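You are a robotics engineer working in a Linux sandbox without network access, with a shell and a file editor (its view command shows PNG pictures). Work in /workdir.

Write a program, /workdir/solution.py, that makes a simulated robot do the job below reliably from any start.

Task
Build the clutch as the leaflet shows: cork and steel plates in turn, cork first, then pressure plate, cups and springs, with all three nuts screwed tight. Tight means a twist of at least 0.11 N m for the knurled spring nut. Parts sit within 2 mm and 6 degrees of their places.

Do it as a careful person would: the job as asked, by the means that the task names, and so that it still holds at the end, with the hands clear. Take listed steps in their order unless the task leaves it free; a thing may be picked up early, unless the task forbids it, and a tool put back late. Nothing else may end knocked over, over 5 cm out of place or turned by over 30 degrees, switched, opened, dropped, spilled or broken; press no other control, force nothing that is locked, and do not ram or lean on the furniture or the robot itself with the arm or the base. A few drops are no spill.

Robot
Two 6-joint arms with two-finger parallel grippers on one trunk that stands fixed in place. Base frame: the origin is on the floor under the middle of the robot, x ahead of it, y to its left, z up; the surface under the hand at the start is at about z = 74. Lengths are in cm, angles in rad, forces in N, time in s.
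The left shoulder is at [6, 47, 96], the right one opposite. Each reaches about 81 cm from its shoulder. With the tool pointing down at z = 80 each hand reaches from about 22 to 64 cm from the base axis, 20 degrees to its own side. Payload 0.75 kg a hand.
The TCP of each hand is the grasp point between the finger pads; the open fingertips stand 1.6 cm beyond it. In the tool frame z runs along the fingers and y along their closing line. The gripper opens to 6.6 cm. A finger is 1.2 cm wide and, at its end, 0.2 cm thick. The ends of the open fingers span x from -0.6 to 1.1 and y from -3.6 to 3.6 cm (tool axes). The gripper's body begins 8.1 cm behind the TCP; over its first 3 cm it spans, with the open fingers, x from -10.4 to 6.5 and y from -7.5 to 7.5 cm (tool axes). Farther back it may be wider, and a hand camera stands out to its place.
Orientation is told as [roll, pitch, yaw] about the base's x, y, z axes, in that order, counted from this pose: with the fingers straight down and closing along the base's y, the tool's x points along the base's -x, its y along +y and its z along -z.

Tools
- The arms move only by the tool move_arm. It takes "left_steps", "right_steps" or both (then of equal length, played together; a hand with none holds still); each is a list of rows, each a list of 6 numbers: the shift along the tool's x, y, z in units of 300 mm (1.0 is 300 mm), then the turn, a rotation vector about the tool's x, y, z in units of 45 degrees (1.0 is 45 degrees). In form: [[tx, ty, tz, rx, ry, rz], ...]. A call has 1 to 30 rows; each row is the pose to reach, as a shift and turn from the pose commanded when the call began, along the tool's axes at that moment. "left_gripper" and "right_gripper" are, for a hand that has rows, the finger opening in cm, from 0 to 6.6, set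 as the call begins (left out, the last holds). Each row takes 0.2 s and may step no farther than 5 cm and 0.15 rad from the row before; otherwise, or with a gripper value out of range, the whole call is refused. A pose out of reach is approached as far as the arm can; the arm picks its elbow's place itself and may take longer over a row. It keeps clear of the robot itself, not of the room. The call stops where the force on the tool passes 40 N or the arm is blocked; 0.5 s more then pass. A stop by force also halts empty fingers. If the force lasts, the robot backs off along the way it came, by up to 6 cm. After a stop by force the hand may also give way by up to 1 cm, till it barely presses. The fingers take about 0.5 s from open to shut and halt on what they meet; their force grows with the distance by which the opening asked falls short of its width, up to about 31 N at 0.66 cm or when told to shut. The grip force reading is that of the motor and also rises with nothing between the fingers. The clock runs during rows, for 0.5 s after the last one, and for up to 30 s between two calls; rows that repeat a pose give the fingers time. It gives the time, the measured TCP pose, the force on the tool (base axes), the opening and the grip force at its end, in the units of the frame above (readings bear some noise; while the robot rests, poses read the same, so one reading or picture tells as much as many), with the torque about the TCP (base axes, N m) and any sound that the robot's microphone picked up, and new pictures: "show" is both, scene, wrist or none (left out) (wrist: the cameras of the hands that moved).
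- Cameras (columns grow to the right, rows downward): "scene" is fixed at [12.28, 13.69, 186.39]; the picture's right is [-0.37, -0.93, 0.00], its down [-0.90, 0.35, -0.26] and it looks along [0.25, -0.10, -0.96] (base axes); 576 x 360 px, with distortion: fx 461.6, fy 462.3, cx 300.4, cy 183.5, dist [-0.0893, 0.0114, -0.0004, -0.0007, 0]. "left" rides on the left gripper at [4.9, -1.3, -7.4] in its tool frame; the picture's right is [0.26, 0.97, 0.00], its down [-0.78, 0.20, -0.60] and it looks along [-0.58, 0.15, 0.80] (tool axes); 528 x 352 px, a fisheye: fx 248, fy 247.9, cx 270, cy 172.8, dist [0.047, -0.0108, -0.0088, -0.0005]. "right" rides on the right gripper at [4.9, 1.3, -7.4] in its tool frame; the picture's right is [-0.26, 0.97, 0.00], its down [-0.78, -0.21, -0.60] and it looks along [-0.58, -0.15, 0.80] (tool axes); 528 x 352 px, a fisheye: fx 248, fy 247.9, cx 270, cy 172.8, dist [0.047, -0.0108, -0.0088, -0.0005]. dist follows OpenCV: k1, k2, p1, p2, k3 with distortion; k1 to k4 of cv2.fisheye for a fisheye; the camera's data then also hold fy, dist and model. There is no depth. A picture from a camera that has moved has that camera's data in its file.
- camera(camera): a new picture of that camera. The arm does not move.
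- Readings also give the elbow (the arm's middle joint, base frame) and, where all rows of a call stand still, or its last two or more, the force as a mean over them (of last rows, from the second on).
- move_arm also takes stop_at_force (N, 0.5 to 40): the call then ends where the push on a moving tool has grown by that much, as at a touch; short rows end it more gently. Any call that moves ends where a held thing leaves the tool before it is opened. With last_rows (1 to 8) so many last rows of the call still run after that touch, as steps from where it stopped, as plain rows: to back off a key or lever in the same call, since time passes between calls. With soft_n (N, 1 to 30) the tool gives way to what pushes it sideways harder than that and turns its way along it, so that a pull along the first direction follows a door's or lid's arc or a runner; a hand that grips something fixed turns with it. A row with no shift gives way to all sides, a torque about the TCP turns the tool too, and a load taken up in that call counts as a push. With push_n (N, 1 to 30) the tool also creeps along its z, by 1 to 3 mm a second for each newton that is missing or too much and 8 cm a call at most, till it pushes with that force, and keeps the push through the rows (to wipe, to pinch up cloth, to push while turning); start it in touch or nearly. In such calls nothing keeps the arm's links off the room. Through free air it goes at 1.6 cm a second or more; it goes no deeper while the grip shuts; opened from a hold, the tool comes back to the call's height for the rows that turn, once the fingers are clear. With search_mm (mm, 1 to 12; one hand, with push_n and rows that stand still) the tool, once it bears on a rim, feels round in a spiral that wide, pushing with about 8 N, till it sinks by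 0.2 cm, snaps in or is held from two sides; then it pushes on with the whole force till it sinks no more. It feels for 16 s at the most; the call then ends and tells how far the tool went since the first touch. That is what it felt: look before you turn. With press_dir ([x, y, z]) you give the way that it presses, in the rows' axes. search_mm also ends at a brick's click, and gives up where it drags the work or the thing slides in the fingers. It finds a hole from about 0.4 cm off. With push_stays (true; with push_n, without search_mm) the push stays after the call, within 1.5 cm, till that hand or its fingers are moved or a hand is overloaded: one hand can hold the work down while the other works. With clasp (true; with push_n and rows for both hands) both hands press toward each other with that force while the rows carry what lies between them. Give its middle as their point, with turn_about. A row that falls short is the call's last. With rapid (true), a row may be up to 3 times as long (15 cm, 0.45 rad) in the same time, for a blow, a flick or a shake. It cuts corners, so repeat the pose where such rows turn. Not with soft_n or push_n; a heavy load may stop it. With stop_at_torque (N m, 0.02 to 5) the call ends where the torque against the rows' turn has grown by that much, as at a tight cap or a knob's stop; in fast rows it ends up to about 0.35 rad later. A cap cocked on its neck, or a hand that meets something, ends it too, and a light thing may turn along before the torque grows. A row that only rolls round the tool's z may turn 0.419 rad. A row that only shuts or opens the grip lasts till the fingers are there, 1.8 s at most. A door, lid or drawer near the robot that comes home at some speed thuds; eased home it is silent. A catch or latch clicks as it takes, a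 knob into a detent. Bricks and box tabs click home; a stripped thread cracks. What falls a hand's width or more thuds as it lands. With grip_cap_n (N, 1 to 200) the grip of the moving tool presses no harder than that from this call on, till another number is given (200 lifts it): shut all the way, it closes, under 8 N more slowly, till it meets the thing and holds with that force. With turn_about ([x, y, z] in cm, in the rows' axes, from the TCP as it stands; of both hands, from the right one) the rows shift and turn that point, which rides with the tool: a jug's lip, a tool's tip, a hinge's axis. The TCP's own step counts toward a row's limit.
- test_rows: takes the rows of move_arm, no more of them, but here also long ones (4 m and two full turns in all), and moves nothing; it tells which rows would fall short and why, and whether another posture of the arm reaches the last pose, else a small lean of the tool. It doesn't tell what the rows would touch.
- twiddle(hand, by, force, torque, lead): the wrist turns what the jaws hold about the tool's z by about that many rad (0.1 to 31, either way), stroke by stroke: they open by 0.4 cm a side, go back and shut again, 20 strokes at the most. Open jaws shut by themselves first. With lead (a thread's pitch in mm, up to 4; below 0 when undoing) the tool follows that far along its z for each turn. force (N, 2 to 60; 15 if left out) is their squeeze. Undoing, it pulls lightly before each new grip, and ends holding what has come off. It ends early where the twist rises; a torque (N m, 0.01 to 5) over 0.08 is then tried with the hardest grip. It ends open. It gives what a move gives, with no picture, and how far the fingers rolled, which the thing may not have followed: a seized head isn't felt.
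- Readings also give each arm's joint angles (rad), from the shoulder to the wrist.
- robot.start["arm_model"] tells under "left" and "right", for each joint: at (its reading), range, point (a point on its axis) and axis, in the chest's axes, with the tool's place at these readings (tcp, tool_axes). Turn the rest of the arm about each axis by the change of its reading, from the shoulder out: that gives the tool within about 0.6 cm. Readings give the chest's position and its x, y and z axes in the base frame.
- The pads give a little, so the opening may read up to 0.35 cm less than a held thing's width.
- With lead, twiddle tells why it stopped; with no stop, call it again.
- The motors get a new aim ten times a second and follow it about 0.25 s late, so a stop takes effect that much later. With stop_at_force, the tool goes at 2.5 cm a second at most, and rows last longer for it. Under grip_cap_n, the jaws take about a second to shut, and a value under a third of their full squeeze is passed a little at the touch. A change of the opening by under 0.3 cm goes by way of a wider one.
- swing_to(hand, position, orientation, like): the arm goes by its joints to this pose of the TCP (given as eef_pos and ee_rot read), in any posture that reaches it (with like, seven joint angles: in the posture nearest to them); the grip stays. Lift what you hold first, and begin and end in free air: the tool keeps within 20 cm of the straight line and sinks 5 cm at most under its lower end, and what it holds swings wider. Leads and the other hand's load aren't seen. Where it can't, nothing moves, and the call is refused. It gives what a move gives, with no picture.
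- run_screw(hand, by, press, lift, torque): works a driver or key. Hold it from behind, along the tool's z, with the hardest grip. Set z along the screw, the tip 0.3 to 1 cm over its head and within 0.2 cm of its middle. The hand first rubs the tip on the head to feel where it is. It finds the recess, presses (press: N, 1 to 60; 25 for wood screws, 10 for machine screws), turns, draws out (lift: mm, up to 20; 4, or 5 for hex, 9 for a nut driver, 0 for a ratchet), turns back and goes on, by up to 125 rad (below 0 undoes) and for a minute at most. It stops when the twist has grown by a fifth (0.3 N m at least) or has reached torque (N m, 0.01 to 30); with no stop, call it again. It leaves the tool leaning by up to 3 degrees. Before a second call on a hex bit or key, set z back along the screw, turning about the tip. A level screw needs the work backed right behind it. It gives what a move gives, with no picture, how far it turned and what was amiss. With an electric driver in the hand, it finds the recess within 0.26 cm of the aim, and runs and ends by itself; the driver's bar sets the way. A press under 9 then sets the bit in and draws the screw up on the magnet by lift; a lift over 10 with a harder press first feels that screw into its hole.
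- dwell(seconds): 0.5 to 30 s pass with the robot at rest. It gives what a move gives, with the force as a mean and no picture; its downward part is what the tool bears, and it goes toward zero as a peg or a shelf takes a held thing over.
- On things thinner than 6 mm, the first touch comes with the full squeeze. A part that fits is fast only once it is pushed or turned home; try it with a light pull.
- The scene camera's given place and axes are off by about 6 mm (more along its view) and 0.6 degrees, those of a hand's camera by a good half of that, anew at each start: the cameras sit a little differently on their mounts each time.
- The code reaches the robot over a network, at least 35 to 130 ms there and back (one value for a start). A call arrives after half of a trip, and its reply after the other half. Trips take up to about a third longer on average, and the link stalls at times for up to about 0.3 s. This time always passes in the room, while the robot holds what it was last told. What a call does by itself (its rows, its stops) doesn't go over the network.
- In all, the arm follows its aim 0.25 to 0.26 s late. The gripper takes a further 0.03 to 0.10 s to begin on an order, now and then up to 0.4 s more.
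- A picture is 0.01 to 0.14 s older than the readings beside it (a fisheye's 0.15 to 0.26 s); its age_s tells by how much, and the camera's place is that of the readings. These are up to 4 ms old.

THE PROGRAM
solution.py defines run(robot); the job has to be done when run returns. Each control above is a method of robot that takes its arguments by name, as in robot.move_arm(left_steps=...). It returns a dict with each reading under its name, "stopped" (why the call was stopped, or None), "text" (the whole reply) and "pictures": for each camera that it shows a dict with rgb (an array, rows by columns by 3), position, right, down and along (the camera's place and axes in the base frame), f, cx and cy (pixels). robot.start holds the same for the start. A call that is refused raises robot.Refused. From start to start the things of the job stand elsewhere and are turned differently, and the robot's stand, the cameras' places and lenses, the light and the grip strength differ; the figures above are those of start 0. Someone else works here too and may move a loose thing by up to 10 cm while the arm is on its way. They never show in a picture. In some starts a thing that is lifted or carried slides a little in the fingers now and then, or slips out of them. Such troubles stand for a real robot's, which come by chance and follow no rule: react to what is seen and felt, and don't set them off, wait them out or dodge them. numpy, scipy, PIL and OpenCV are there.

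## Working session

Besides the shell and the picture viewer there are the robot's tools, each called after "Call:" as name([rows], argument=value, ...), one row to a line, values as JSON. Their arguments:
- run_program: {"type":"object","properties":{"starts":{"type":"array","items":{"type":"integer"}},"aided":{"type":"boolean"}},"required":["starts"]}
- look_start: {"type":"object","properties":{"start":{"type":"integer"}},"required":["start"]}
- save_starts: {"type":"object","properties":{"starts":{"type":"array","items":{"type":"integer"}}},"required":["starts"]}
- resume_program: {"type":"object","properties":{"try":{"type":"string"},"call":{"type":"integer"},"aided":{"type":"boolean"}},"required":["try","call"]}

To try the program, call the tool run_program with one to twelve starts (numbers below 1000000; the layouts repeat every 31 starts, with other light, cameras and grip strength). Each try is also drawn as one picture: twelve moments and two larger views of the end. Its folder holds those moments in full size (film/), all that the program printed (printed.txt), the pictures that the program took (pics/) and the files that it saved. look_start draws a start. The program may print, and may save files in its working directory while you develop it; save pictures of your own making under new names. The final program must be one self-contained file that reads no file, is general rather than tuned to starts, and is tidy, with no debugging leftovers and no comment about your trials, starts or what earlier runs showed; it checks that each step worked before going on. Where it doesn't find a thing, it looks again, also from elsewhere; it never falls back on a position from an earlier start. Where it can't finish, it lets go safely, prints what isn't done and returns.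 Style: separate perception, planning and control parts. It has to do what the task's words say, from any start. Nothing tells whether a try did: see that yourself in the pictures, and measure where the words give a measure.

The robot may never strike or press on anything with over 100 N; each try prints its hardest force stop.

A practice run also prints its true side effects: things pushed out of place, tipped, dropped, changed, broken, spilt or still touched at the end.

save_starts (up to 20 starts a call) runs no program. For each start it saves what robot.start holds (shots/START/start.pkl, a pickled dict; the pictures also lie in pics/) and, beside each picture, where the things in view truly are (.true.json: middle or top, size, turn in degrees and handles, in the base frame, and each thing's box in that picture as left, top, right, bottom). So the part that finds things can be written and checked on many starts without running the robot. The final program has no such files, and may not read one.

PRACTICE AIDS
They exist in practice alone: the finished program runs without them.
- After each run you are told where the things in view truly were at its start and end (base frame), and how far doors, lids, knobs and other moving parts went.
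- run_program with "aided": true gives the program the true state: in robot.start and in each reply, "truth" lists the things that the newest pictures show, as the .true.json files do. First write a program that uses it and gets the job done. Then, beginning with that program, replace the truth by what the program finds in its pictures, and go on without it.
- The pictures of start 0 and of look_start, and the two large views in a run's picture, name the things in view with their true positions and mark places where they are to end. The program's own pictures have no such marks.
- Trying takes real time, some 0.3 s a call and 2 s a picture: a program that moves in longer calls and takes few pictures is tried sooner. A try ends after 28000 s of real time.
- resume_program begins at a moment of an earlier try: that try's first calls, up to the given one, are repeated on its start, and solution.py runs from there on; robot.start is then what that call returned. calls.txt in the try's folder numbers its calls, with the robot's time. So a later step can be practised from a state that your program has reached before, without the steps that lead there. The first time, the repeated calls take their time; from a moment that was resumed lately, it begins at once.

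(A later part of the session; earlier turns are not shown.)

```bash
cd /workdir; cat src/o_nut.py src/p_job.py dev/harness.py exp/f1.py dev/lib.py dev/u1.py dev/u2.py
```

```text
# --------------------------------------------------------------------------
# Control: screwing a nut on
# --------------------------------------------------------------------------

class NutRunner:
    """Starts a nut on its stud, runs it down by long rolls of the wrist and pulls it tight."""

    OPEN = 2.6
    CAUGHT, SNUG, TIGHT = 0.07, 0.1, 0.125
    PULL, AFTER_PULL = 0.9, 0.4
    FEWEST_TURNS, MOST_TURNS = 4.5, 13

    def __init__(self, fitter):
        self.fitter, self.worker, self.scene, self.planner = fitter, fitter.worker, fitter.scene, fitter.planner

    def felt(self):
        """Whether the last move was stopped by the twist."""
        return bool(self.worker.arm.reply["stopped"])

    def start(self, seat):
        """Sets the held nut on its stud; the thread has caught once the nut does not turn backward."""
        fitter, worker, arm = self.fitter, self.worker, self.worker.arm
        place = fitter.bring(seat)
        for count, shift in enumerate(fitter.DITHER):
            aim, foot = shifted(place, (*shift, 0)), worker.load.foot()
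            if count:
                arm.glide(fitter.over_seat(aim, Basket.stud_top + 1.2), 0.7)
                fitter.line_up(aim, Basket.stud_top + 0.6, False)
            arm.edge(fitter.over_seat(aim, Basket.stud_top - 0.6), foot, 0.3)
            note('nut down', arm.miss(fitter.over_seat(aim, Basket.stud_top - 0.3), foot), arm.torque)
            arm.heed_block()
            pivot, before = worker.load.hold.pinch, arm.joints[5]
            arm.roll(-0.5, pivot, 0.1, stop_at_torque=self.CAUGHT)
            caught = self.felt()
            note('nut back', caught, '%.2f' % (arm.joints[5] - before), arm.miss(fitter.over_seat(aim, Basket.stud_top - 0.3), foot), arm.torque)
            arm.grip(0)
            arm.roll(before - arm.joints[5] + 0.5 * caught, pivot, 0.13)
            if caught:
                worker.let_go()
                return worker.rise(3.0)
        raise Setback("the nut's thread did not catch")

    def take_hold(self, seat, sweep, angle):
        """Shuts the fingers on the nut, with the wrist rolled by an angle from the middle of its stroke."""
        worker, arm = self.worker, self.worker.arm

        def goal():
            return rolled(self.planner.nut_grip(arm.hand, seat, sweep), NUT_PINCH, angle)

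        if np.linalg.norm(arm.miss(goal(), NUT_PINCH)[:3]) > 1.2:
            worker.go(raised(goal(), 3.0), gap=self.OPEN, **SEE)
        else:
            arm.grip(self.OPEN)
            arm.roll(arm.joints_for(goal())[5] - arm.joints[5], NUT_PINCH, show="wrist")
        note('  back', arm.miss(goal(), NUT_PINCH), true_near(Nut, self.scene.basket.pose @ seat.pose), true_near(Basket, self.scene.basket.pose))
        if not self.scene.refit_basket(worker.picture()) and arm.miss(goal(), NUT_PINCH)[2] < -1.2:
            self.scene.basket_lost = True
            raise Setback("the basket is not where it was")
        tool = goal()
        if arm.miss(tool, NUT_PINCH)[2] < -2:
            arm.glide(raised(tool, 1.8), 1.0)
            arm.settle(tool, NUT_PINCH, 0.15, 2)
        elif arm.tool()[:3, 2] @ tool[:3, 2] < np.cos(2.5 * DEG):
            arm.glide(tool, 1.0)
        for _ in range(2):
            if abs(arm.miss(tool, NUT_PINCH)[2]) > 0.25:
                arm.edge(tool, NUT_PINCH, 0.5)
        arm.settle(tool, NUT_PINCH, 0.12, 2)
        arm.grip(0)
        note('  hold', arm.miss(tool, NUT_PINCH), 'gap', arm.gap, 'lean %.0f' % (180 - lean_of(tool) / DEG))
        if not 1.1 < arm.gap < 1.95:
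            raise Setback("the fingers missed the nut on its stud")

    def spin(self, seat):
        """One long stroke; gives its angle, and whether the nut grew stiff."""
        arm = self.worker.arm
        half = self.planner.nut_stroke(arm.hand, seat)
        self.take_hold(seat, 0.0, -half)
        before = arm.joints[5]
        arm.roll(2 * half, NUT_PINCH, stop_at_torque=self.SNUG)
        note('spin %.2f of %.2f' % (arm.joints[5] - before, 2 * half), self.felt(), arm.torque, arm.gap)
        return arm.joints[5] - before, self.felt()

    def pull(self, seat):
        """One short stroke truly about the stud; tells whether the nut was tight."""
        arm, half = self.worker.arm, (self.PULL + self.AFTER_PULL) / 2
        self.take_hold(seat, -half, 0.0)
        before = yaw_of(arm.tool() @ pose(DOWNWARD))
        arm.swivel(self.PULL, NUT_PINCH, stop_at_torque=self.TIGHT)
        tight = self.felt()
        note('pull %.2f' % wrap(before - yaw_of(arm.tool() @ pose(DOWNWARD))), tight, arm.torque, arm.gap)
        if tight:
            arm.swivel(self.AFTER_PULL, NUT_PINCH)
            note('after', arm.torque, arm.gap)
        return tight

    def leave(self):
        self.worker.arm.grip(self.OPEN)
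        self.worker.rise()

    def tighten(self, seat, progress):
        """Turns a started nut till it is tight twice running; `progress` counts the turns by stud."""
        self.worker.use(self.planner.nut_hand(seat))
        stiff, tight = False, 0
        try:
            while tight < 2 or progress[seat.stud] < self.FEWEST_TURNS:
                if progress[seat.stud] > self.MOST_TURNS:
                    raise Impasse("a nut was not felt to be tight")
                if stiff:
                    stiff = self.pull(seat)
                    tight, angle = (tight + 1) * stiff, self.PULL
                else:
                    angle, stiff = self.spin(seat)
                progress[seat.stud] += angle / (2 * np.pi)
                note('turns %.2f' % progress[seat.stud])
        finally:
            self.leave()
        note('NUT DONE', true_near(Nut, self.scene.basket.pose @ seat.pose), true_near(Basket, self.scene.basket.pose))


# --------------------------------------------------------------------------
# The job
# --------------------------------------------------------------------------

class Job:
    """Fills the seats of the basket one after the other, trying again after a setback."""

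    MOST_TRIES, MOST_MOVES = 7, 6

    def __init__(self, robot):
        self.worker = Worker(robot)
        self.scene, self.planner = self.worker.scene, self.worker.planner
        self.surveyor, self.fitter = Surveyor(self.worker), Fitter(self.worker)
        self.runner = NutRunner(self.fitter)
        self.open_seats = seats(Basket())
        self.turns, self.loose_nuts, self.shifted = [0.0] * 3, 0, []

    def persist(self, step, *arguments):
        """Does a step; after a setback the hand is cleared and what has moved is found again."""
        reason = None
        for _ in range(self.MOST_TRIES):
            try:
                if reason:
                    self.recover()
                return step(*arguments)
            except Setback as setback:
                note('SETBACK', setback)
                print("Setback:", setback)
                reason = str(setback)
        raise Impasse(reason)

    def recover(self):
        self.worker.withdraw()
        if self.scene.basket_lost:
            self.surveyor.find_basket()
        self.surveyor.follow_leads()

    def clear_away(self, plate):
        """Moves a plate off what it covers."""
        move, place = self.planner.aside(plate), plate.pose
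        note('ASIDE', plate.shape.name, '%.2f' % move.cost, move.hand)
        if move.hand is None:
            raise Impasse("there is no room for the %s" % plate.shape.name)
        self.worker.pick(plate, move)
        self.shifted.append(plate)
        if self.scene.missing(SteelPlate) > 0:
            self.scene.leads.append(Thing(SteelPlate(), place))
        self.worker.put_down(move.place)
        self.surveyor.follow_leads()

    def free_parts(self, shape):
        """Parts of a kind that can be taken; if there are none, one is uncovered or searched for."""
        scene = self.scene
        for _ in range(4):
            known = of_kind(scene.parts, shape)
            free = [part for part in known if not scene.lying_on(part)]
            if free:
                return free
            lids = scene.lying_on(known[0]) if known else [
                lid for lid in of_kind(scene.parts, PressurePlate)
                if isinstance(shape, SteelPlate) and lid not in self.shifted]
            if lids:
                self.clear_away(lids[0])
            elif not self.surveyor.search(shape):
                break
        raise Impasse("no %s was found" % shape.name)

    def fetch(self, seat):
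        """Gets a part into a hand that can bring it to the seat, setting it down on the way if need be."""
        for _ in range(self.MOST_MOVES):
            plans = [(self.planner.to_seat(part, seat), part) for part in self.free_parts(seat.shape)]
            plan, part = min(plans, key=lambda option: option[0].cost + 2 * option[1].mishaps)
            note('MOVE', part.shape.name, '%.2f' % plan.cost, plan.move.hand, plan.move.hold and round(plan.move.hold.lean / DEG), plan.last, tell(part.pose))
            if plan.move.hand is None:
                raise Impasse("the %s cannot be taken from where it lies" % part.shape.name)
            part.mishaps += 1
            self.worker.pick(part, plan.move)
            if plan.last:
                return
            self.worker.put_down(plan.move.place)
            part.mishaps -= 1
        raise Setback("the %s did not get to its seat" % seat.shape.name)

    def mount(self, seat):
        self.fetch(seat)
        if isinstance(seat.shape, Nut):
            self.runner.start(seat)
        else:
            self.fitter.insert(seat)

    def fill(self, seat):
        self.persist(self.mount, seat)
        if not isinstance(seat.shape, Nut):
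            self.persist(self.fitter.check_seat, seat)
        self.scene.basket.shape.mounted.append(Thing(seat.shape, seat.pose))
        self.open_seats.pop(0)
        if isinstance(seat.shape, Nut):
            try:
                self.persist(self.runner.tighten, seat, self.turns)
            except Impasse as impasse:
                note('IMPASSE', impasse)
                print("Setback:", impasse)
                self.loose_nuts += 1

    def build(self):
        self.persist(self.surveyor.take_stock)
        while self.open_seats:
            self.fill(self.open_seats[0])

    def finish(self):
        """Leaves both hands empty and clear, and tells what is not done."""
        worker = self.worker
        for _ in range(3):
            try:
                if worker.load:
                    worker.withdraw()
                for hand in sorted(SIDES, key=lambda hand: hand != worker.arm.hand):
                    worker.park(hand)
                break
            except (Setback, Impasse) as trouble:
                print("Setback:", trouble)
        if self.open_seats:
            print("Not put in:", ", ".join(seat.shape.name for seat in self.open_seats))
        if self.loose_nuts:
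            print("Not felt to be tight: %d of the nuts" % self.loose_nuts)
        if not self.open_seats and not self.loose_nuts:
            print("The clutch is built, and all three nuts are tight.")


def run(robot):
    job = Job(robot)
    try:
        job.build()
    except Impasse as impasse:
        print("Cannot go on:", impasse)
    job.finish()


# ---- development harness ----
import pickle, time, os, sys, types, glob
np.set_printoptions(suppress=True, linewidth=200, precision=2)
class Logged:
    def __init__(s, robot, n=0):
        s.r = robot; s.Refused = robot.Refused; s.start = robot.start; s.n = n; s.last = robot.start; s.truth = robot.start.get('truth', [])
        s.f = open('log.pkl', 'wb'); pickle.dump(('start', {}, robot.start), s.f); s.f.flush()
    def __getattr__(s, name):
        if name.startswith('_'): raise AttributeError(name)
        def call(**kw):
            s.n += 1
            try: r = getattr(s.r, name)(**kw)
            except s.Refused as e:
                pickle.dump((name, kw, str(e)), s.f); s.f.flush(); raise
            pickle.dump((name, kw, r), s.f); s.f.flush(); s.last = r
            if r.get('pictures'): s.truth = r.get('truth', [])
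            if r.get('stopped'): note('STOPPED', r['stopped'][:150])
            odd = [l for l in r['text'].split('\n') if not l.startswith(('time', 'left_', 'right_', 'chest', 'pictures', 'stopped', 'left joints allow', 'right joints allow'))]
            if odd: note('TEXT', ' | '.join(odd)[:400])
            return r
        return call
_notes = open('notes.txt', 'w', buffering=1)
_robot = []
def note(*a): print('[%d]' % (_robot[0].n if _robot else 0), *a, file=_notes)
def logged(robot, n=0):
    _robot[:] = [Logged(robot, n)]; return _robot[0]
def _module():
    m = types.ModuleType(__name__); m.__dict__.update(globals()); sys.modules[__name__] = m
class _P(pickle.Pickler):
    def persistent_id(s, o): return 'robot' if isinstance(o, Logged) else None
class _U(pickle.Unpickler):
    def persistent_load(s, i): return _robot[0]
    def find_class(s, m, n): return globals()[n] if m == __name__ or m == 'solution' else super().find_class(m, n)
def checkpoint(state, tag=''):
    _module()
    with open('state_%d.pkl' % _robot[0].n, 'wb') as f: _P(f).dump((_robot[0].last['time'], state))
    note('checkpoint', tag)
def restore(robot):
    """the newest checkpoint whose time is that of robot.start"""
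    start = os.getcwd().split('_start')[-1]
    for p in sorted(glob.glob('/workdir/runs/*_start%s/state_*.pkl' % start), key=os.path.getmtime)[::-1]:
        if p.startswith(os.getcwd()): continue
        logged(robot, int(p.split('_')[-1][:-4])) if not _robot else None
        with open(p, 'rb') as f: t, state = _U(f).load()
        if abs(t - robot.start['time']) < .3:
            _robot[0].n = int(p.split('_')[-1][:-4]); note('restored', p); return state
    raise RuntimeError('no checkpoint at %s' % robot.start['time'])
def tell(T): return '%s yaw %.1f lean %.1f' % (T[:3, 3].round(2), yaw_of(T) / DEG, lean_of(T) / DEG)
def in_tool(a, b): return np.r_[b[:3, 3] - a[:3, 3], turn_vector(b[:3, :3] @ a[:3, :3].T) / DEG]
def true_near(shape, T):
    c = [t for t in _robot[0].truth if t['name'].endswith(shape.name)]
    if not c: return ''
    t = min(c, key=lambda t: np.linalg.norm(t['centre'] - T[:3, 3])); return 'TRUE', t['centre'], t['yaw'], t['tilt']
_run=run
def run(robot):
    t=time.time()
    try: _run(logged(robot))
    finally: note('END sim %.0f real %.0f cpu %.0f'%(_robot[0].last['time'],time.time()-t,time.process_time()))
import os,glob,pickle,json,sys
os.environ['OPENBLAS_NUM_THREADS']='1'
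for f in sorted(glob.glob('/workdir/src/*.py')): exec(compile(open(f).read(),f,'exec'))
from mont import load,grid,save,up
np.set_printoptions(suppress=True,linewidth=200,precision=2)
def read_cam(d):
    u,_,v=np.linalg.svd(np.c_[d['right'],d['down'],d['along']]);return pose(u@v,d['position'])
def overlay(pic,items,k=3,crop=None,mask=False,gamma=1):
    im=(255*(np.clip(pic.colour,0,255)/255)**gamma).astype(np.uint8)
    if mask: im[pic.free==0]=im[pic.free==0]//2+np.array([0,0,100],np.uint8)
    im=up(im,k).copy();U=[]
    for it,col in zip(items,[(0,255,0),(255,0,255),(0,255,255),(255,255,0)]*9):
        P,D,s=it[0].edges(pic.eye_in(it[1]));u=pic.project(apply(it[1],P[s]));u=u[pic.shows(u)];U.append(u)
        for a in u: cv2.circle(im,tuple(int(v) for v in ((a+.5)*k-.5)*4),3,col,-1,cv2.LINE_AA,2)
    if crop:
        u=np.concatenate(U);c=((u.min(0)+u.max(0))/2 if len(u) else np.array([264,100]))
        x0=int(np.clip(c[0]-crop[0]/2,0,528-crop[0]));y0=int(np.clip(c[1]-crop[1]/2,0,352-crop[1]))
        im=im[y0*k:(y0+crop[1])*k,x0*k:(x0+crop[0])*k]
    return np.ascontiguousarray(im)
def label(im,t):
    cv2.putText(im,t,(3,14),0,.5,(0,0,0),3);cv2.putText(im,t,(3,14),0,.5,(255,255,0),1);return im
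def shape_bundle(views,names,prior,spreads=(2,1.5,1,1,.8,.7,.7),sig=.3):
    """views: [pic, shape, guess, pose]; tunes class attributes"""
    cls=type(views[0][1]);x0=np.array([getattr(cls,n) for n in names],float)
    for sp in spreads:
        H=np.eye(len(names))/sig**2;x=np.array([getattr(cls,n) for n in names],float);b=H@(x0-x)
        for v in views:
            pic,sh,g,T=v;f=fit_shape(pic,sh,g,prior,(sp,),T);v[3]=T=f.pose
            eye=pic.eye_in(T);P,D,s=sh.edges(eye);s=s&pic.shows(pic.project(apply(T,P)))
            if s.sum()<8: continue
            m,w,J,_=edge_offsets(pic,T,P[s],D[s],sp);S=[];w=w*.15
            for n in names:
                a=getattr(cls,n);setattr(cls,n,a+1e-4);S.append(np.sum(J[:,:3]*(sh.edges(eye)[0]-P)[s],1)/1e-4);setattr(cls,n,a)
            S=np.array(S).T;A=np.linalg.inv(J.T*w@J+prior);C=S.T*w@J
            H+=S.T*w@S-C@A@C.T;b+=S.T*w@m-C@A@(J.T*w@m+prior@step_between(T,g))
        for n,v in zip(names,x+np.linalg.solve(H,b)): setattr(cls,n,float(v))
    print(', '.join('%s %.3f(%.3f)'%(n,getattr(cls,n),e) for n,e in zip(names,np.sqrt(np.diag(np.linalg.inv(H))))))
def start_pic(S,h):
    d=S['pictures'][h];pic=Picture(d,read_cam(d));f=find_fingertips(pic,read_tool(S,h),S[h+'_finger_gap'])
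    for hull in Fingertips(S[h+'_finger_gap']).hulls(): pic.hide(apply(f.pose,hull))
    return pic
def read_log(path):
    L=[]
    with open(glob.glob('/workdir/runs/%s/log.pkl'%path)[0],'rb') as f:
        while True:
            try: L.append(pickle.load(f))
            except EOFError: return L
def shots_of(L,cal):
    return [Shot(h,cal.linkage[h].joints(read_tool(r,h)),r[h+'_finger_gap'],r['pictures'][h]) for n,kw,r in L if isinstance(r,dict) for h in SIDES if h in r.get('pictures',{})]
def standing(p): return flat_pose(p[0,3],p[1,3],TABLE,yaw_of(p))
def calibrate(L,most=40):
    S=L[0][2];cal=Calibration(S);SH=shots_of(L,cal);tr={};B=None
    for sh in SH[:2]:
        side=SIDES[sh.hand];cal.learn_mount(sh);pic=cal.picture(sh);f=find_tray(pic,Tray(side),np.array([48,10+32*side,74.]),22)
        tr[sh.hand]=Thing(Tray(side),standing(f.pose));cal.note(sh,pic,tr[sh.hand],f)
    cal.solve(4)
    for k,sh in enumerate(SH[2:most]):
        pic=cal.picture(sh)
        for t in tr.values():
            if pic.shows(pic.project(apply(t.pose,t.shape.edges(None)[0]))).mean()<.35: continue
            f=nearby_fit(pic,t.shape,t.pose,doubt(1,1,2,2))
            if merit(f)<.6: f=max(f,find_tray(pic,t.shape,t.pose[:3,3],5),key=merit)
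            if merit(f)>.55: cal.note(sh,pic,t,f)
        cal.solve(2)
    return cal,SH,tr
def all_truth(L):
    things=[]
    for n,kw,r in L:
        for t in (r.get('truth',[]) if isinstance(r,dict) else []):
            things=[o for o in things if np.linalg.norm(np.array(o['centre'])-t['centre'])>.6 or o['name']!=t['name']]+[t]
    return things
KIND={'cork plate':CorkPlate,'steel plate':SteelPlate,'pressure plate':PressurePlate,'spring cup':Cup,'clutch spring':Spring,'knurled spring nut':Nut}
class _U(pickle.Unpickler):
    def persistent_load(s,i): return None
    def find_class(s,m,n):
        if m=='<run_path>': return globals().get(n) or type(n,(),{})
        return super().find_class(m,n)
def state(run,n): return _U(open(glob.glob('/workdir/runs/%s*/state_%d.pkl'%(run,n))[0],'rb')).load()[1]
def survey_data(run):
    p=sorted(glob.glob('/workdir/runs/%s/state_*.pkl'%run),key=lambda p:int(p.split('_')[-1][:-4]))[0]
    sc,shots=_U(open(p,'rb')).load()[1][:2];L=read_log(run)[:27]
    return sc,shots,all_truth(L)
def saved(run,k=0): return _U(open(sorted(glob.glob('/workdir/runs/%s/state_*.pkl'%run),key=lambda p:int(p.split('_')[-1][:-4]))[k],'rb')).load()[1]

def note(*a): pass
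def tell(T): return '%s yaw %.1f lean %.1f' % (T[:3, 3].round(2), yaw_of(T) / DEG, lean_of(T) / DEG)
def true_near(*a): return ''
def in_tool(a, b): return np.r_[b[:3, 3] - a[:3, 3], turn_vector(b[:3, :3] @ a[:3, :3].T) / DEG]
from lib import *
run=sys.argv[1];a,b=int(sys.argv[2]),int(sys.argv[3]);L=read_log(run);ims=[]
for k in range(a,b+1):
    n,kw,r=L[k]
    if not isinstance(r,dict): print(k,r);continue
    h=kw.get('hand') or ('left' if 'left_steps' in kw else 'right')
    if len(sys.argv)>4: print(k,n,{x:(len(v) if 'steps' in x else v) for x,v in kw.items()},r['time'],r[h+'_eef_pos'],r[h+'_ee_rot'],r[h+'_finger_gap'],r[h+'_finger_force'],r[h+'_contact_force'],r['stopped'])
    for c,d in r.get('pictures',{}).items(): ims.append(label(np.ascontiguousarray(d['rgb']),str(k)))
save('a',grid(ims,3))
from lib import *
# crops: run k,k,k  x0 y0 w h zoom
ims=[];x0,y0,w,h,z=map(int,sys.argv[1:6])
for a in sys.argv[6:]:
    run,ks=a.split(':');L=read_log(run)
    ks=range(*map(int,ks.split('-'))) if '-' in ks else map(int,ks.split(','))
    for k in ks:
        for c,d in L[k][2].get('pictures',{}).items():
            if c!='scene': ims.append(label(up(np.ascontiguousarray(d['rgb'][y0:y0+h,x0:x0+w]),z),str(k)))
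save('a',grid(ims,max(1,1600//(w*z))))
```

```bash
cd /workdir; grep -n -E "MOVE nut|nut down|nut back|  back|  hold|spin|pull|after|turns|NUT DONE|IMPASSE|SETBACK|STOPPED" runs/021_start26/notes.txt | awk '/MOVE nut/{f=1} f' | cut -d: -f2- | cut -c1-200 | head -120
```

```text
[381] MOVE nut 0.00 left 0 True [26.88 10.76 74.75] yaw 0.0 lean 0.1
[396] nut down [ 0.04 -0.02 -0.14  0.  ] [ 0.14  0.18 -0.03]
[397] STOPPED stopped in row 3 (left hand): the torque grew by the amount asked; the commanded pose is now the measured one
[397] nut back True -0.17 [ 0.01  0.   -0.09 -0.17] [ 0.15 -0.08  0.08]
[402]   back [-0.13  0.11 -3.87 -0.  ] ('TRUE', [48.0, 20.2, 83.1], 104.0, 0) ('TRUE', [45.9, 20.2, 78.3], -90.0, 0)
[406]   hold [-0.06  0.03 -0.07  0.  ] gap 1.34 lean 0
[407] spin 5.19 of 5.20 False [-0.03  0.17  0.08] 1.34
[407] turns 0.83
[409]   back [-0.09  0.21 -0.11  0.02] ('TRUE', [48.0, 20.2, 83.0], 166.0, 0) ('TRUE', [45.9, 20.2, 78.3], -90.0, 0)
[411]   hold [ 0.02 -0.14  0.04 -0.01] gap 1.41 lean 0
[412] spin 5.18 of 5.20 False [-0.09 -0.16  0.05] 1.36
[412] turns 1.65
[414]   back [ 0.26 -0.18  0.16  0.03] ('TRUE', [48.0, 20.3, 82.9], -106.0, 0) ('TRUE', [45.9, 20.3, 78.3], -89.0, 0)
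[416]   hold [-0.01  0.05 -0.25 -0.01] gap 1.37 lean 0
[417] spin 5.18 of 5.20 False [-0.19 -0.03  0.06] 1.37
[417] turns 2.48
[419]   back [-0.12  0.01 -0.17  0.04] ('TRUE', [48.0, 20.3, 82.9], -39.0, 0) ('TRUE', [45.9, 20.3, 78.3], -89.0, 0)
[421]   hold [ 0.07 -0.04 -0.17 -0.01] gap 1.39 lean 0
[422] spin 5.18 of 5.20 False [0.01 0.06 0.07] 1.39
[422] turns 3.30
[424]   back [ 0.11  0.06 -0.26  0.04] ('TRUE', [47.9, 20.3, 82.8], 25.0, 0) ('TRUE', [45.8, 20.3, 78.3], -89.0, 0)
[426]   hold [-0.02 -0.06 -0.04 -0.01] gap 1.39 lean 0
[427] spin 5.18 of 5.20 False [0.01 0.05 0.04] 1.4
[427] turns 4.12
[429]   back [ 0.08 -0.09  0.09  0.03] ('TRUE', [47.9, 20.3, 82.7], 108.0, 0) ('TRUE', [45.8, 20.3, 78.3], -89.0, 0)
[431]   hold [-0.01 -0.05  0.05 -0.01] gap 1.37 lean 0
[432] spin 5.18 of 5.20 False [-0.15 -0.11  0.04] 1.37
[432] turns 4.95
[434]   back [-0.13 -0.08  0.17  0.03] ('TRUE', [47.9, 20.4, 82.6], 172.0, 0) ('TRUE', [45.8, 20.3, 78.3], -89.0, 0)
[436]   hold [ 0.04 -0.01  0.21 -0.01] gap 1.38 lean 0
[437] spin 5.18 of 5.20 False [-0.17 -0.08  0.07] 1.38
[437] turns 5.77
[439]   back [0.16 0.14 0.31 0.03] ('TRUE', [47.9, 20.4, 82.5], -124.0, 0) ('TRUE', [45.8, 20.3, 78.3], -89.0, 0)
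[442]   hold [ 0.01 -0.07  0.25 -0.01] gap 1.37 lean 0
[443] STOPPED stopped in row 9 (left hand): the torque grew by the amount asked; the commanded pose is now the measured one
[443] spin 3.06 of 5.20 True [-0.06  0.2  -0.14] 1.35
[443] turns 6.26
[445]   back [0.04 0.17 0.04 0.03] ('TRUE', [47.9, 20.4, 82.5], 97.0, 0) ('TRUE', [45.8, 20.4, 78.3], -89.0, 0)
[447]   hold [-0.07  0.03 -0.   -0.01] gap 1.39 lean 0
[448] STOPPED stopped in row 10 (left hand): the torque grew by the amount asked; the commanded pose is now the measured one
[448] pull 0.55 True [-0.02  0.03 -0.15] 1.36
[449] after [ 0.04 -0.04  0.16] 1.37
[449] turns 6.40
[451]   back [-0.36  0.53 -0.8   0.02] ('TRUE', [47.9, 20.4, 82.5], 89.0, 0) ('TRUE', [45.8, 20.4, 78.3], -89.0, 0)
[456]   hold [ 0.11 -0.02 -0.08  0.  ] gap 1.38 lean 0
[457] STOPPED stopped in row 12 (left hand): the torque grew by the amount asked; the commanded pose is now the measured one
[457] pull 0.77 True [ 0.08 -0.03 -0.09] 1.38
[458] after [ 0.   -0.15  0.15] 1.36
[458] turns 6.55
[460] NUT DONE ('TRUE', [47.9, 20.4, 82.5], 87.0, 0) ('TRUE', [45.8, 20.4, 78.3], -89.0, 0)
[460] MOVE nut 0.00 left 0 True [27.67  0.25 74.75] yaw 0.0 lean 0.1
[473] nut down [-0.01 -0.   -0.22  0.  ] [ 0.13  0.24 -0.01]
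[474] STOPPED stopped in row 6 (left hand): the torque grew by the amount asked; the commanded pose is now the measured one
[474] nut back True -0.44 [-0.22  0.08 -0.15 -0.43] [ 0.04 -0.05  0.03]
[479]   back [-0.42 -0.01 -3.6   0.01] ('TRUE', [47.9, 20.4, 82.5], 87.0, 0) ('TRUE', [45.8, 20.4, 78.3], -89.0, 0)
[485]   hold [ 0.01  0.    0.14 -0.  ] gap 1.38 lean 0
[486] spin 5.19 of 5.20 False [0.17 0.09 0.03] 1.38
[486] turns 0.83
[488]   back [-0.08  0.08  0.15  0.02] ('TRUE', [47.9, 20.4, 82.5], 87.0, 0) ('TRUE', [45.8, 20.4, 78.3], -89.0, 0)
[490]   hold [ 0.13  0.01  0.13 -0.01] gap 1.35 lean 0
[491] spin 5.18 of 5.20 False [0.   0.14 0.02] 1.35
[491] turns 1.65
[493]   back [ 0.1  -0.25  0.34  0.02] ('TRUE', [47.9, 20.4, 82.5], 87.0, 0) ('TRUE', [45.8, 20.4, 78.3], -89.0, 0)
[496]   hold [-0.07  0.02 -0.16 -0.  ] gap 1.41 lean 0
[497] spin 5.18 of 5.20 False [0.22 0.1  0.07] 1.41
[497] turns 2.48
[499]   back [-0.14  0.2  -0.16  0.01] ('TRUE', [47.9, 20.4, 82.5], 87.0, 0) ('TRUE', [45.8, 20.4, 78.3], -89.0, 0)
[501]   hold [-0.01 -0.15 -0.13 -0.01] gap 1.36 lean 0
[502] spin 5.18 of 5.20 False [ 0.04 -0.05  0.04] 1.36
[502] turns 3.30
[504]   back [ 0.01 -0.06 -0.07  0.02] ('TRUE', [47.9, 20.4, 82.5], 87.0, 0) ('TRUE', [45.8, 20.4, 78.3], -89.0, 0)
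[506]   hold [-0.   -0.13 -0.12 -0.02] gap 1.36 lean 0
[507] spin 5.19 of 5.20 False [0.15 0.01 0.1 ] 1.37
[507] turns 4.13
[509]   back [ 0.19 -0.05 -0.11  0.01] ('TRUE', [47.9, 20.4, 82.5], 87.0, 0) ('TRUE', [45.8, 20.4, 78.3], -89.0, 0)
[510]   hold [-0.11 -0.03  0.05 -0.  ] gap 1.38 lean 0
[511] spin 5.18 of 5.20 False [0.06 0.1  0.04] 1.36
[511] turns 4.95
[513]   back [-0.04  0.04  0.08  0.  ] ('TRUE', [47.9, 20.4, 82.5], 87.0, 0) ('TRUE', [45.8, 20.4, 78.3], -89.0, 0)
[514]   hold [ 0.05 -0.23  0.06 -0.01] gap 1.36 lean 0
[515] spin 5.18 of 5.20 False [0.21 0.05 0.05] 1.36
[515] turns 5.77
[517]   back [-0.   -0.18 -0.   -0.  ] ('TRUE', [47.8, 20.5, 82.5], 87.0, 0) ('TRUE', [45.7, 20.4, 78.3], -89.0, 0)
[518]   hold [-0.01 -0.08  0.04 -0.  ] gap 1.37 lean 0
[519] STOPPED stopped in row 7 (left hand): the torque grew by the amount asked; the commanded pose is now the measured one
[519] spin 2.21 of 5.20 True [ 0.07 -0.04 -0.15] 1.35
[519] turns 6.13
[521]   back [-0.18  0.22 -0.28 -0.01] ('TRUE', [47.8, 20.5, 82.5], 87.0, 0) ('TRUE', [45.7, 20.4, 78.3], -89.0, 0)
[525]   hold [ 0.04  0.   -0.25 -0.01] gap 1.38 lean 0
[526] STOPPED stopped in row 8 (left hand): the torque grew by the amount asked; the commanded pose is now the measured one
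[526] pull 0.40 True [ 0.05 -0.02 -0.16] 1.41
[527] after [0.13 0.   0.11] 1.41
[527] turns 6.27
[529]   back [-0.04  0.25 -0.53  0.01] ('TRUE', [47.8, 20.5, 82.5], 87.0, 0) ('TRUE', [45.7, 20.4, 78.3], -89.0, 0)
[532]   hold [ 0.02  0.01 -0.07 -0.01] gap 1.36 lean 0
[533] STOPPED stopped in row 5 (left hand): the torque grew by the amount asked; the commanded pose is now the measured one
[533] pull 0.25 True [ 0.01  0.07 -0.13] 1.35
[534] after [0.08 0.04 0.23] 1.39
[534] turns 6.41
[536] NUT DONE ('TRUE', [47.8, 20.5, 82.5], 87.0, 0) ('TRUE', [45.7, 20.4, 78.3], -89.0, 0)
[536] MOVE nut 2.63 right 30 False [61.07 -5.29 74.78] yaw 0.0 lean 0.1
[553] MOVE nut 0.00 left 0 True [27.18  7.62 74.88] yaw 30.0 lean 0.1
[573] nut down [-0.09  0.13 -0.39 -0.  ] [ 0.07  0.2  -0.01]
[574] nut back False -0.49 [-0.33  0.07 -0.33 -0.49] [ 0.13  0.17 -0.1 ]
[584] nut down [-0.15  0.06 -0.4   0.  ] [ 0.11  0.24 -0.02]
[585] nut back False -0.49 [-0.4  -0.14  0.09 -0.49] [ 0.05  0.13 -0.11]
[592] nut down [-0.11  0.09  0.06  0.  ] [-0.03 -0.06  0.03]
[593] nut back False -0.48 [-0.16  0.08  0.05 -0.48] [ 0.07  0.03 -0.1 ]
[601] nut down [-0.1   0.06 -0.35 -0.  ] [0.1  0.2  0.06]
[602] nut back False -0.49 [-0.36  0.25 -0.33 -0.48] [-0.07 -0.07 -0.03]
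[611] nut down [-0.43  0.26 -0.24 -0.  ] [0.   0.13 0.01]
[612] nut back False -0.49 [-0.47  0.22  0.06 -0.48] [ 0.04 -0.15 -0.03]
[621] nut down [-0.21  0.07  0.02 -0.01] [0.1  0.15 0.03]
[622] STOPPED stopped in row 3 (left hand): the torque grew by the amount asked; the commanded pose is now the measured one
[622] nut back True -0.06 [-0.25  0.08  0.01 -0.06] [0.03 0.   0.03]
[627]   back [-0.21  0.08 -3.7   0.01] ('TRUE', [47.9, 20.5, 82.5], 87.0, 0) ('TRUE', [45.8, 20.5, 78.3], -89.0, 0)
[631]   hold [0.01 0.13 0.04 0.  ] gap 1.38 lean 0
[632] spin 5.19 of 5.20 False [0.02 0.03 0.09] 1.38
[632] turns 0.83
[634]   back [-0.05  0.18  0.14  0.01] ('TRUE', [47.9, 20.5, 82.5], 87.0, 0) ('TRUE', [45.8, 20.5, 78.3], -89.0, 0)
```

```bash
cd /workdir; for s in 8 4; do echo "== $s"; grep -E "MOVE nut|nut down|nut back|  hold|spin|pull|after|NUT DONE|IMPASSE|SETBACK|left the tool|lined|in basket|held" runs/021_start$s/notes.txt | awk '/MOVE nut/{f=1} f' | cut -c1-170 | sed 's/stopped in row//; s/the commanded pose.*//' > /tmp/n$s.txt; wc -l /tmp/n$s.txt; done; grep -v -E "lined|held|in basket" /tmp/n8.txt | head -120
```

```text
== 8
130 /tmp/n8.txt
== 4
214 /tmp/n4.txt
[416] MOVE nut 0.79 left 30 True [30.85 -9.44 74.81] yaw 0.0 lean 0.0
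[429] nut down [-0.12  0.04  0.07  0.  ] [0.18 0.08 0.04]
[430] nut back True -0.05 [-0.12  0.07  0.09 -0.04] [0.05 0.08 0.02]
[438]   hold [-0.05  0.09  0.15 -0.  ] gap 1.58 lean 21
[439] spin 1.39 of 1.80 True [ 0.04  0.24 -0.08] 1.45
[444]   hold [-0.03 -0.02  0.09 -0.  ] gap 1.39 lean 27
[445] pull 0.90 False [-0.02 -0.12  0.04] 1.37
[451]   hold [0.2  0.16 0.12 0.01] gap 1.64 lean 21
[452] spin 1.31 of 1.80 True [ 0.02  0.22 -0.01] 1.47
[458]   hold [-0.07 -0.09  0.1   0.  ] gap 1.38 lean 27
[459] pull 0.90 False [ 0.07 -0.24  0.1 ] 1.38
[464]   hold [ 0.    0.13 -0.1   0.  ] gap 1.68 lean 21
[465] spin 1.17 of 1.80 True [-0.11  0.19 -0.02] 1.39
[471]   hold [ 0.1  -0.03 -0.11  0.01] gap 1.34 lean 27
[472] pull 0.90 False [-0.11 -0.02  0.05] 1.34
[477]   hold [ 0.05  0.16 -0.06  0.  ] gap 1.65 lean 21
[478] spin 1.26 of 1.80 True [-0.12  0.12 -0.03] 1.46
[485]   hold [-0.03 -0.04  0.36  0.01] gap 1.38 lean 27
[486] pull 0.90 False [-0.01 -0.04  0.05] 1.38
[491]   hold [-0.08  0.09  0.    0.  ] gap 1.67 lean 21
[492] spin 1.17 of 1.80 True [-0.08  0.17 -0.07] 1.45
[499]   hold [-0.1  -0.19  0.36 -0.  ] gap 1.32 lean 27
[500] pull 0.90 False [ 0.13 -0.03  0.  ] 1.32
[506]   hold [-0.03 -0.02 -0.4   0.  ] gap 1.61 lean 21
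[507] spin 1.79 of 1.80 False [0.01 0.41 0.09] 1.53
[512]   hold [-0.05 -0.   -0.07 -0.01] gap 1.62 lean 21
[513] spin 1.20 of 1.80 True [-0.06  0.3  -0.04] 1.41
[519]   hold [ 0.06  0.07  0.15 -0.  ] gap 1.38 lean 27
[520] pull 0.90 False [ 0.01 -0.17  0.03] 1.38
[525]   hold [0.04 0.05 0.06 0.  ] gap 1.71 lean 21
[526] spin 1.25 of 1.80 True [-0.05  0.32 -0.01] 1.42
[532]   hold [-0.03  0.03  0.32 -0.01] gap 1.38 lean 27
[533] pull 0.91 False [ 0.12 -0.06  0.04] 1.38
[538]   hold [ 0.04  0.11 -0.03  0.  ] gap 1.69 lean 21
[539] spin 1.19 of 1.80 True [-0.17  0.18  0.01] 1.42
[545]   hold [ 0.05 -0.1   0.3   0.  ] gap 1.35 lean 27
[546] pull 0.90 False [ 0.15 -0.08  0.09] 1.35
[552]   hold [ 0.08  0.05 -0.14  0.01] gap 1.69 lean 21
[553] spin 1.79 of 1.80 False [0.04 0.49 0.09] 1.59
[559]   hold [-0.08 -0.02 -0.02 -0.  ] gap 1.66 lean 21
[560] spin 1.20 of 1.80 True [-0.1   0.24  0.01] 1.45
[566]   hold [ 0.11 -0.01  0.11  0.  ] gap 1.36 lean 27
[567] pull 0.90 False [ 0.05 -0.16  0.04] 1.36
[572]   hold [-0.08  0.02 -0.16 -0.01] gap 1.66 lean 21
[573] spin 1.23 of 1.80 True [ 0.02  0.24 -0.03] 1.45
[580]   hold [-0.05  0.02  0.24  0.  ] gap 1.36 lean 27
[581] pull 0.91 False [-0.07 -0.12  0.07] 1.36
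[586]   hold [ 0.16  0.15 -0.01 -0.  ] gap 1.7 lean 21
[587] spin 1.24 of 1.80 True [-0.16  0.19 -0.06] 1.45
[593]   hold [-0.04 -0.05  0.    0.  ] gap 1.35 lean 27
[594] pull 0.91 False [ 0.09 -0.21  0.04] 1.35
[599]   hold [-0.04  0.06  0.09 -0.01] gap 1.71 lean 21
[600] spin 1.15 of 1.80 True [-0.13  0.2  -0.01] 1.44
[607]   hold [ 0.03 -0.04  0.13  0.  ] gap 1.36 lean 27
[608] pull 0.90 False [-0.01 -0.13  0.06] 1.36
[613]   hold [ 0.05  0.08 -0.04  0.  ] gap 1.66 lean 21
[614] spin 1.78 of 1.80 False [-0.04  0.35  0.04] 1.55
[618]   hold [ 0.16  0.03 -0.29  0.  ] gap 1.6 lean 21
[619] spin 1.77 of 1.80 False [-0.02  0.31  0.04] 1.52
[624]   hold [-0.01  0.06  0.33 -0.01] gap 1.63 lean 21
[625] spin 1.19 of 1.80 True [-0.16  0.21 -0.01] 1.42
[631]   hold [ 0.03 -0.04  0.24  0.  ] gap 1.38 lean 27
[632] pull 0.90 False [-0.02 -0.15  0.03] 1.38
[637]   hold [-0.05 -0.07 -0.12 -0.  ] gap 1.64 lean 21
[638] spin 1.05 of 1.80 True [ 0.06  0.09 -0.09] 1.42
[645]   hold [-0.01 -0.02 -0.02  0.  ] gap 1.38 lean 27
[646] pull 0.90 False [ 0.   -0.03  0.19] 1.38
[652]   hold [-0.1  -0.01 -0.49 -0.  ] gap 1.53 lean 21
[653] spin 1.02 of 1.80 True [-0.02 -0.06 -0.11] 1.36
[659]   hold [ 0.02 -0.02  0.22  0.  ] gap 1.33 lean 27
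[660] pull 0.19 True [ 0.02  0.   -0.16] 1.38
[661] after [0.19 0.04 0.16] 1.37
[666]   hold [-0.05  0.02 -0.06  0.  ] gap 1.38 lean 27
[667] pull 0.16 True [-0.06  0.02 -0.17] 1.39
[668] after [0.11 0.06 0.12] 1.39
[670] NUT DONE ('TRUE', [55.0, 3.2, 82.5], 19.0, 0) ('TRUE', [52.9, 3.3, 78.3], -92.0, 0)
[670] MOVE nut 0.54 left 15 True [34.42 10.9  74.83] yaw -0.0 lean 0.1
[683] nut down [ 0.02 -0.11 -0.1   0.  ] [ 0.21  0.07 -0.02]
[684] nut back True -0.13 [ 0.03 -0.06 -0.09 -0.12] [ 0.05 -0.06  0.07]
[693]   hold [0.06 0.04 0.07 0.  ] gap 0.58 lean 12
[695] SETBACK the fingers missed the nut on its stud
[699]   hold [0.04 0.02 0.04 0.  ] gap 0.58 lean 12
[701] SETBACK the fingers missed the nut on its stud
[709]   hold [ 0.03  0.05  0.14 -0.  ] gap 0.6 lean 12
[711] SETBACK the fingers missed the nut on its stud
[719]   hold [ 0.05 -0.03  0.41 -0.  ] gap 1.09 lean 12
[721] SETBACK the fingers missed the nut on its stud
[727]   hold [ 0.07 -0.    0.08  0.  ] gap 0.58 lean 12
[729] SETBACK the fingers missed the nut on its stud
[735]   hold [ 0.06 -0.04  0.12  0.  ] gap 0.56 lean 12
[737] SETBACK the fingers missed the nut on its stud
[743]   hold [ 0.05 -0.06  0.2   0.01] gap 0.58 lean 12
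[745] SETBACK the fingers missed the nut on its stud
[745] IMPASSE the fingers missed the nut on its stud
[745] MOVE nut 0.79 right 30 True [ 57.79 -16.23  76.27] yaw -0.0 lean 0.1
[760] nut down [-0.21 -0.16 -0.12 -0.01] [-0.06  0.04  0.01]
[761] nut back True -0.03 [-0.13 -0.1   0.12 -0.03] [ 0.09  0.08 -0.01]
[771]   hold [-0.05 -0.05  0.28 -0.  ] gap 0.66 lean 18
[773] SETBACK the fingers missed the nut on its stud
[779]   hold [ 0.06 -0.09  0.15 -0.  ] gap 0.64 lean 18
[781] SETBACK the fingers missed the nut on its stud
[786]   hold [ 0.   -0.11  0.21 -0.  ] gap 0.67 lean 18
[788] SETBACK the fingers missed the nut on its stud
[796]   hold [-0.02 -0.14  0.    0.  ] gap 0.58 lean 18
[798] SETBACK the fingers missed the nut on its stud
[805]   hold [ 0.17  0.    0.3  -0.  ] gap 0.67 lean 18
[807] SETBACK the fingers missed the nut on its stud
[814]   hold [ 0.08 -0.04  0.17 -0.  ] gap 0.65 lean 18
[816] SETBACK the fingers missed the nut on its stud
[821]   hold [-0.07 -0.14  0.2   0.  ] gap 0.65 lean 18
[823] SETBACK the fingers missed the nut on its stud
[823] IMPASSE the fingers missed the nut on its stud
```

```bash
cd /workdir/dev; sed -n '/^\[670\] MOVE/,/^\[695\]/p' ../runs/021_start8/notes.txt | cut -c1-220; python3 u1.py 021_start8 678 694 v | cut -c1-260
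```

```text
[670] MOVE nut 0.54 left 15 True [34.42 10.9  74.83] yaw -0.0 lean 0.1
[671] sight nut [34.41 10.88 74.8 ] yaw 0.0 lean 0.2 0.60 94 [-0.   -0.02 -0.03] ('TRUE', [55.0, 3.2, 82.5], 19.0, 0)
[671]    there nut 0.60 0.48 0.75
[672] sight nut [34.46 10.9  74.76] yaw 0.0 lean 0.3 0.67 96 [ 0.04  0.02 -0.04] ('TRUE', [55.0, 3.2, 82.5], 19.0, 0)
[672]    there nut 0.67 0.53 0.97
[674] pick miss [ 0.09 -0.09  0.08  0.01]
[676] gap 1.35 of 1.46 [-0.08  0.06  0.04 -0.  ]
[677] held [-0.04  0.02  0.02 -0.53 -0.06  0.15] 0.74 66 gap 1.35 [34.5  10.82 79.15] yaw -14.5 lean 0.0 ('TRUE', [55.0, 3.2, 82.5], 19.0, 0)
[678] held [ 0.02  0.01  0.   -0.   -0.04  0.  ] 0.68 67 gap 1.35 [52.28  4.9  86.74] yaw -45.9 lean 1.0 ('TRUE', [55.0, 3.2, 82.5], 19.0, 0)
[678]   basket 0.55 216 [53.58  3.09 73.93] yaw -92.2 lean 0.1 ('TRUE', [52.9, 3.3, 78.3], -92.0, 0)
[678]   in basket [-1.78 -1.39 12.81] yaw 46.3 lean 1.0
[682] held [ 0.01 -0.   -0.    0.03  0.2  -0.01] 0.72 67 gap 1.35 [52.57  4.87 83.78] yaw -47.4 lean 0.5 ('TRUE', [55.0, 3.2, 82.5], 19.0, 0)
[682]   basket 0.63 195 [53.59  3.1  73.91] yaw -92.1 lean 0.3 ('TRUE', [52.9, 3.3, 78.3], -92.0, 0)
[682]   in basket [-1.79 -1.1   9.86] yaw 44.7 lean 0.4
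[682] lined [0.05 0.04 0.14 0.01]
[683] nut down [ 0.02 -0.11 -0.1   0.  ] [ 0.21  0.07 -0.02]
[684] STOPPED stopped in row 3 (left hand): the torque grew by the amount asked; the commanded pose is now the measured one
[684] nut back True -0.13 [ 0.03 -0.06 -0.09 -0.12] [ 0.05 -0.06  0.07]
[689]   back [-0.32  0.1  -4.25  0.  ] ('TRUE', [55.0, 3.2, 82.5], 19.0, 0) ('TRUE', [52.9, 3.3, 78.3], -92.0, 0)
[689]   basket 0.56 227 [53.57  3.17 73.81] yaw -92.5 lean 0.0 ('TRUE', [52.9, 3.3, 78.3], -92.0, 0)
[693]   hold [0.06 0.04 0.07 0.  ] gap 0.58 lean 12
[695] SETBACK the fingers missed the nut on its stud
678 move_arm {'left_steps': 11, 'show': 'wrist'} 1146.6 [51.87, 5.48, 88.03] [-0.037, -0.235, -0.773] 1.35 33.2 [-6.0, 4.3, -0.2] None
679 move_arm {'left_steps': 2} 1147.8 [52.09, 5.46, 86.13] [-0.024, -0.227, -0.806] 1.35 32.4 [-1.7, 1.7, 0.4] None
680 move_arm {'left_steps': 1} 1148.6 [52.34, 5.45, 85.21] [-0.017, -0.234, -0.807] 1.35 33.1 [0.1, -1.8, 0.6] None
681 move_arm {'left_steps': 1} 1149.5 [52.15, 5.44, 85.11] [-0.024, -0.227, -0.803] 1.35 32.9 [2.5, -3.9, -0.7] None
682 move_arm {'left_steps': 1, 'show': 'wrist'} 1150.3 [52.15, 5.43, 85.07] [-0.024, -0.229, -0.803] 1.35 33.4 [3.9, -1.7, 0.3] None
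683 move_arm {'left_steps': 4} 1151.9 [52.17, 5.58, 84.41] [-0.019, -0.228, -0.803] 1.35 32.8 [-1.2, 1.2, 12.4] None
684 move_arm {'left_steps': 6, 'turn_about': [0.3, 0.0, 0.0], 'stop_at_torque': 0.07} 1153.1 [52.21, 5.58, 84.4] [-0.042, -0.225, -0.674] 1.35 32.9 [-1.7, 1.0, 0.8] stopped in row 3 (left hand): the torque grew by the amount asked; the commanded pose is now th
685 move_arm {'left_steps': 3, 'left_gripper': 0.0} 1154.3 [52.25, 5.57, 84.57] [-0.042, -0.228, -0.679] 1.34 33.1 [2.4, -1.7, -1.8] None
686 move_arm {'left_steps': 5, 'turn_about': [0.3, 0.0, 0.0]} 1155.9 [52.26, 5.5, 84.86] [0.103, -0.213, -1.311] 1.34 33.2 [1.5, -0.1, -1.9] None
687 move_arm {'left_steps': 3, 'left_gripper': 1.96} 1157.1 [52.26, 5.45, 84.99] [0.103, -0.215, -1.318] 1.96 0.2 [-0.3, 0.7, -1.3] None
688 move_arm {'left_steps': 5, 'show': 'wrist'} 1158.7 [52.41, 5.41, 89.13] [0.119, -0.229, -1.325] 1.96 0.2 [0.7, 0.2, -1.7] None
689 move_arm {'left_steps': 29, 'show': 'wrist', 'left_gripper': 2.6} 1165.2 [52.25, 5.81, 87.7] [-0.103, 0.164, 1.869] 2.57 0.1 [-3.1, 2.9, 0.6] None
690 move_arm {'left_steps': 3} 1166.6 [52.02, 5.87, 85.62] [-0.091, 0.157, 1.88] 2.57 0.2 [0.7, -0.6, 0.9] None
691 move_arm {'left_steps': 1} 1167.4 [51.89, 6.08, 85.46] [-0.089, 0.145, 1.878] 2.57 0.1 [0.2, 0.5, -1.1] None
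692 move_arm {'left_steps': 5} 1169.0 [51.9, 6.02, 83.31] [-0.089, 0.148, 1.877] 2.57 0.1 [-0.1, -1.2, 1.0] None
693 move_arm {'left_steps': 3, 'left_gripper': 0.0} 1170.2 [51.85, 5.99, 83.3] [-0.086, 0.147, 1.876] 0.58 33.1 [-3.7, 3.7, 0.2] None
694 move_arm {'left_steps': 3, 'left_gripper': 2.6} 1171.8 [51.89, 5.98, 83.31] [-0.087, 0.147, 1.874] 2.58 0.0 [-2.0, 2.4, -1.0] None
```

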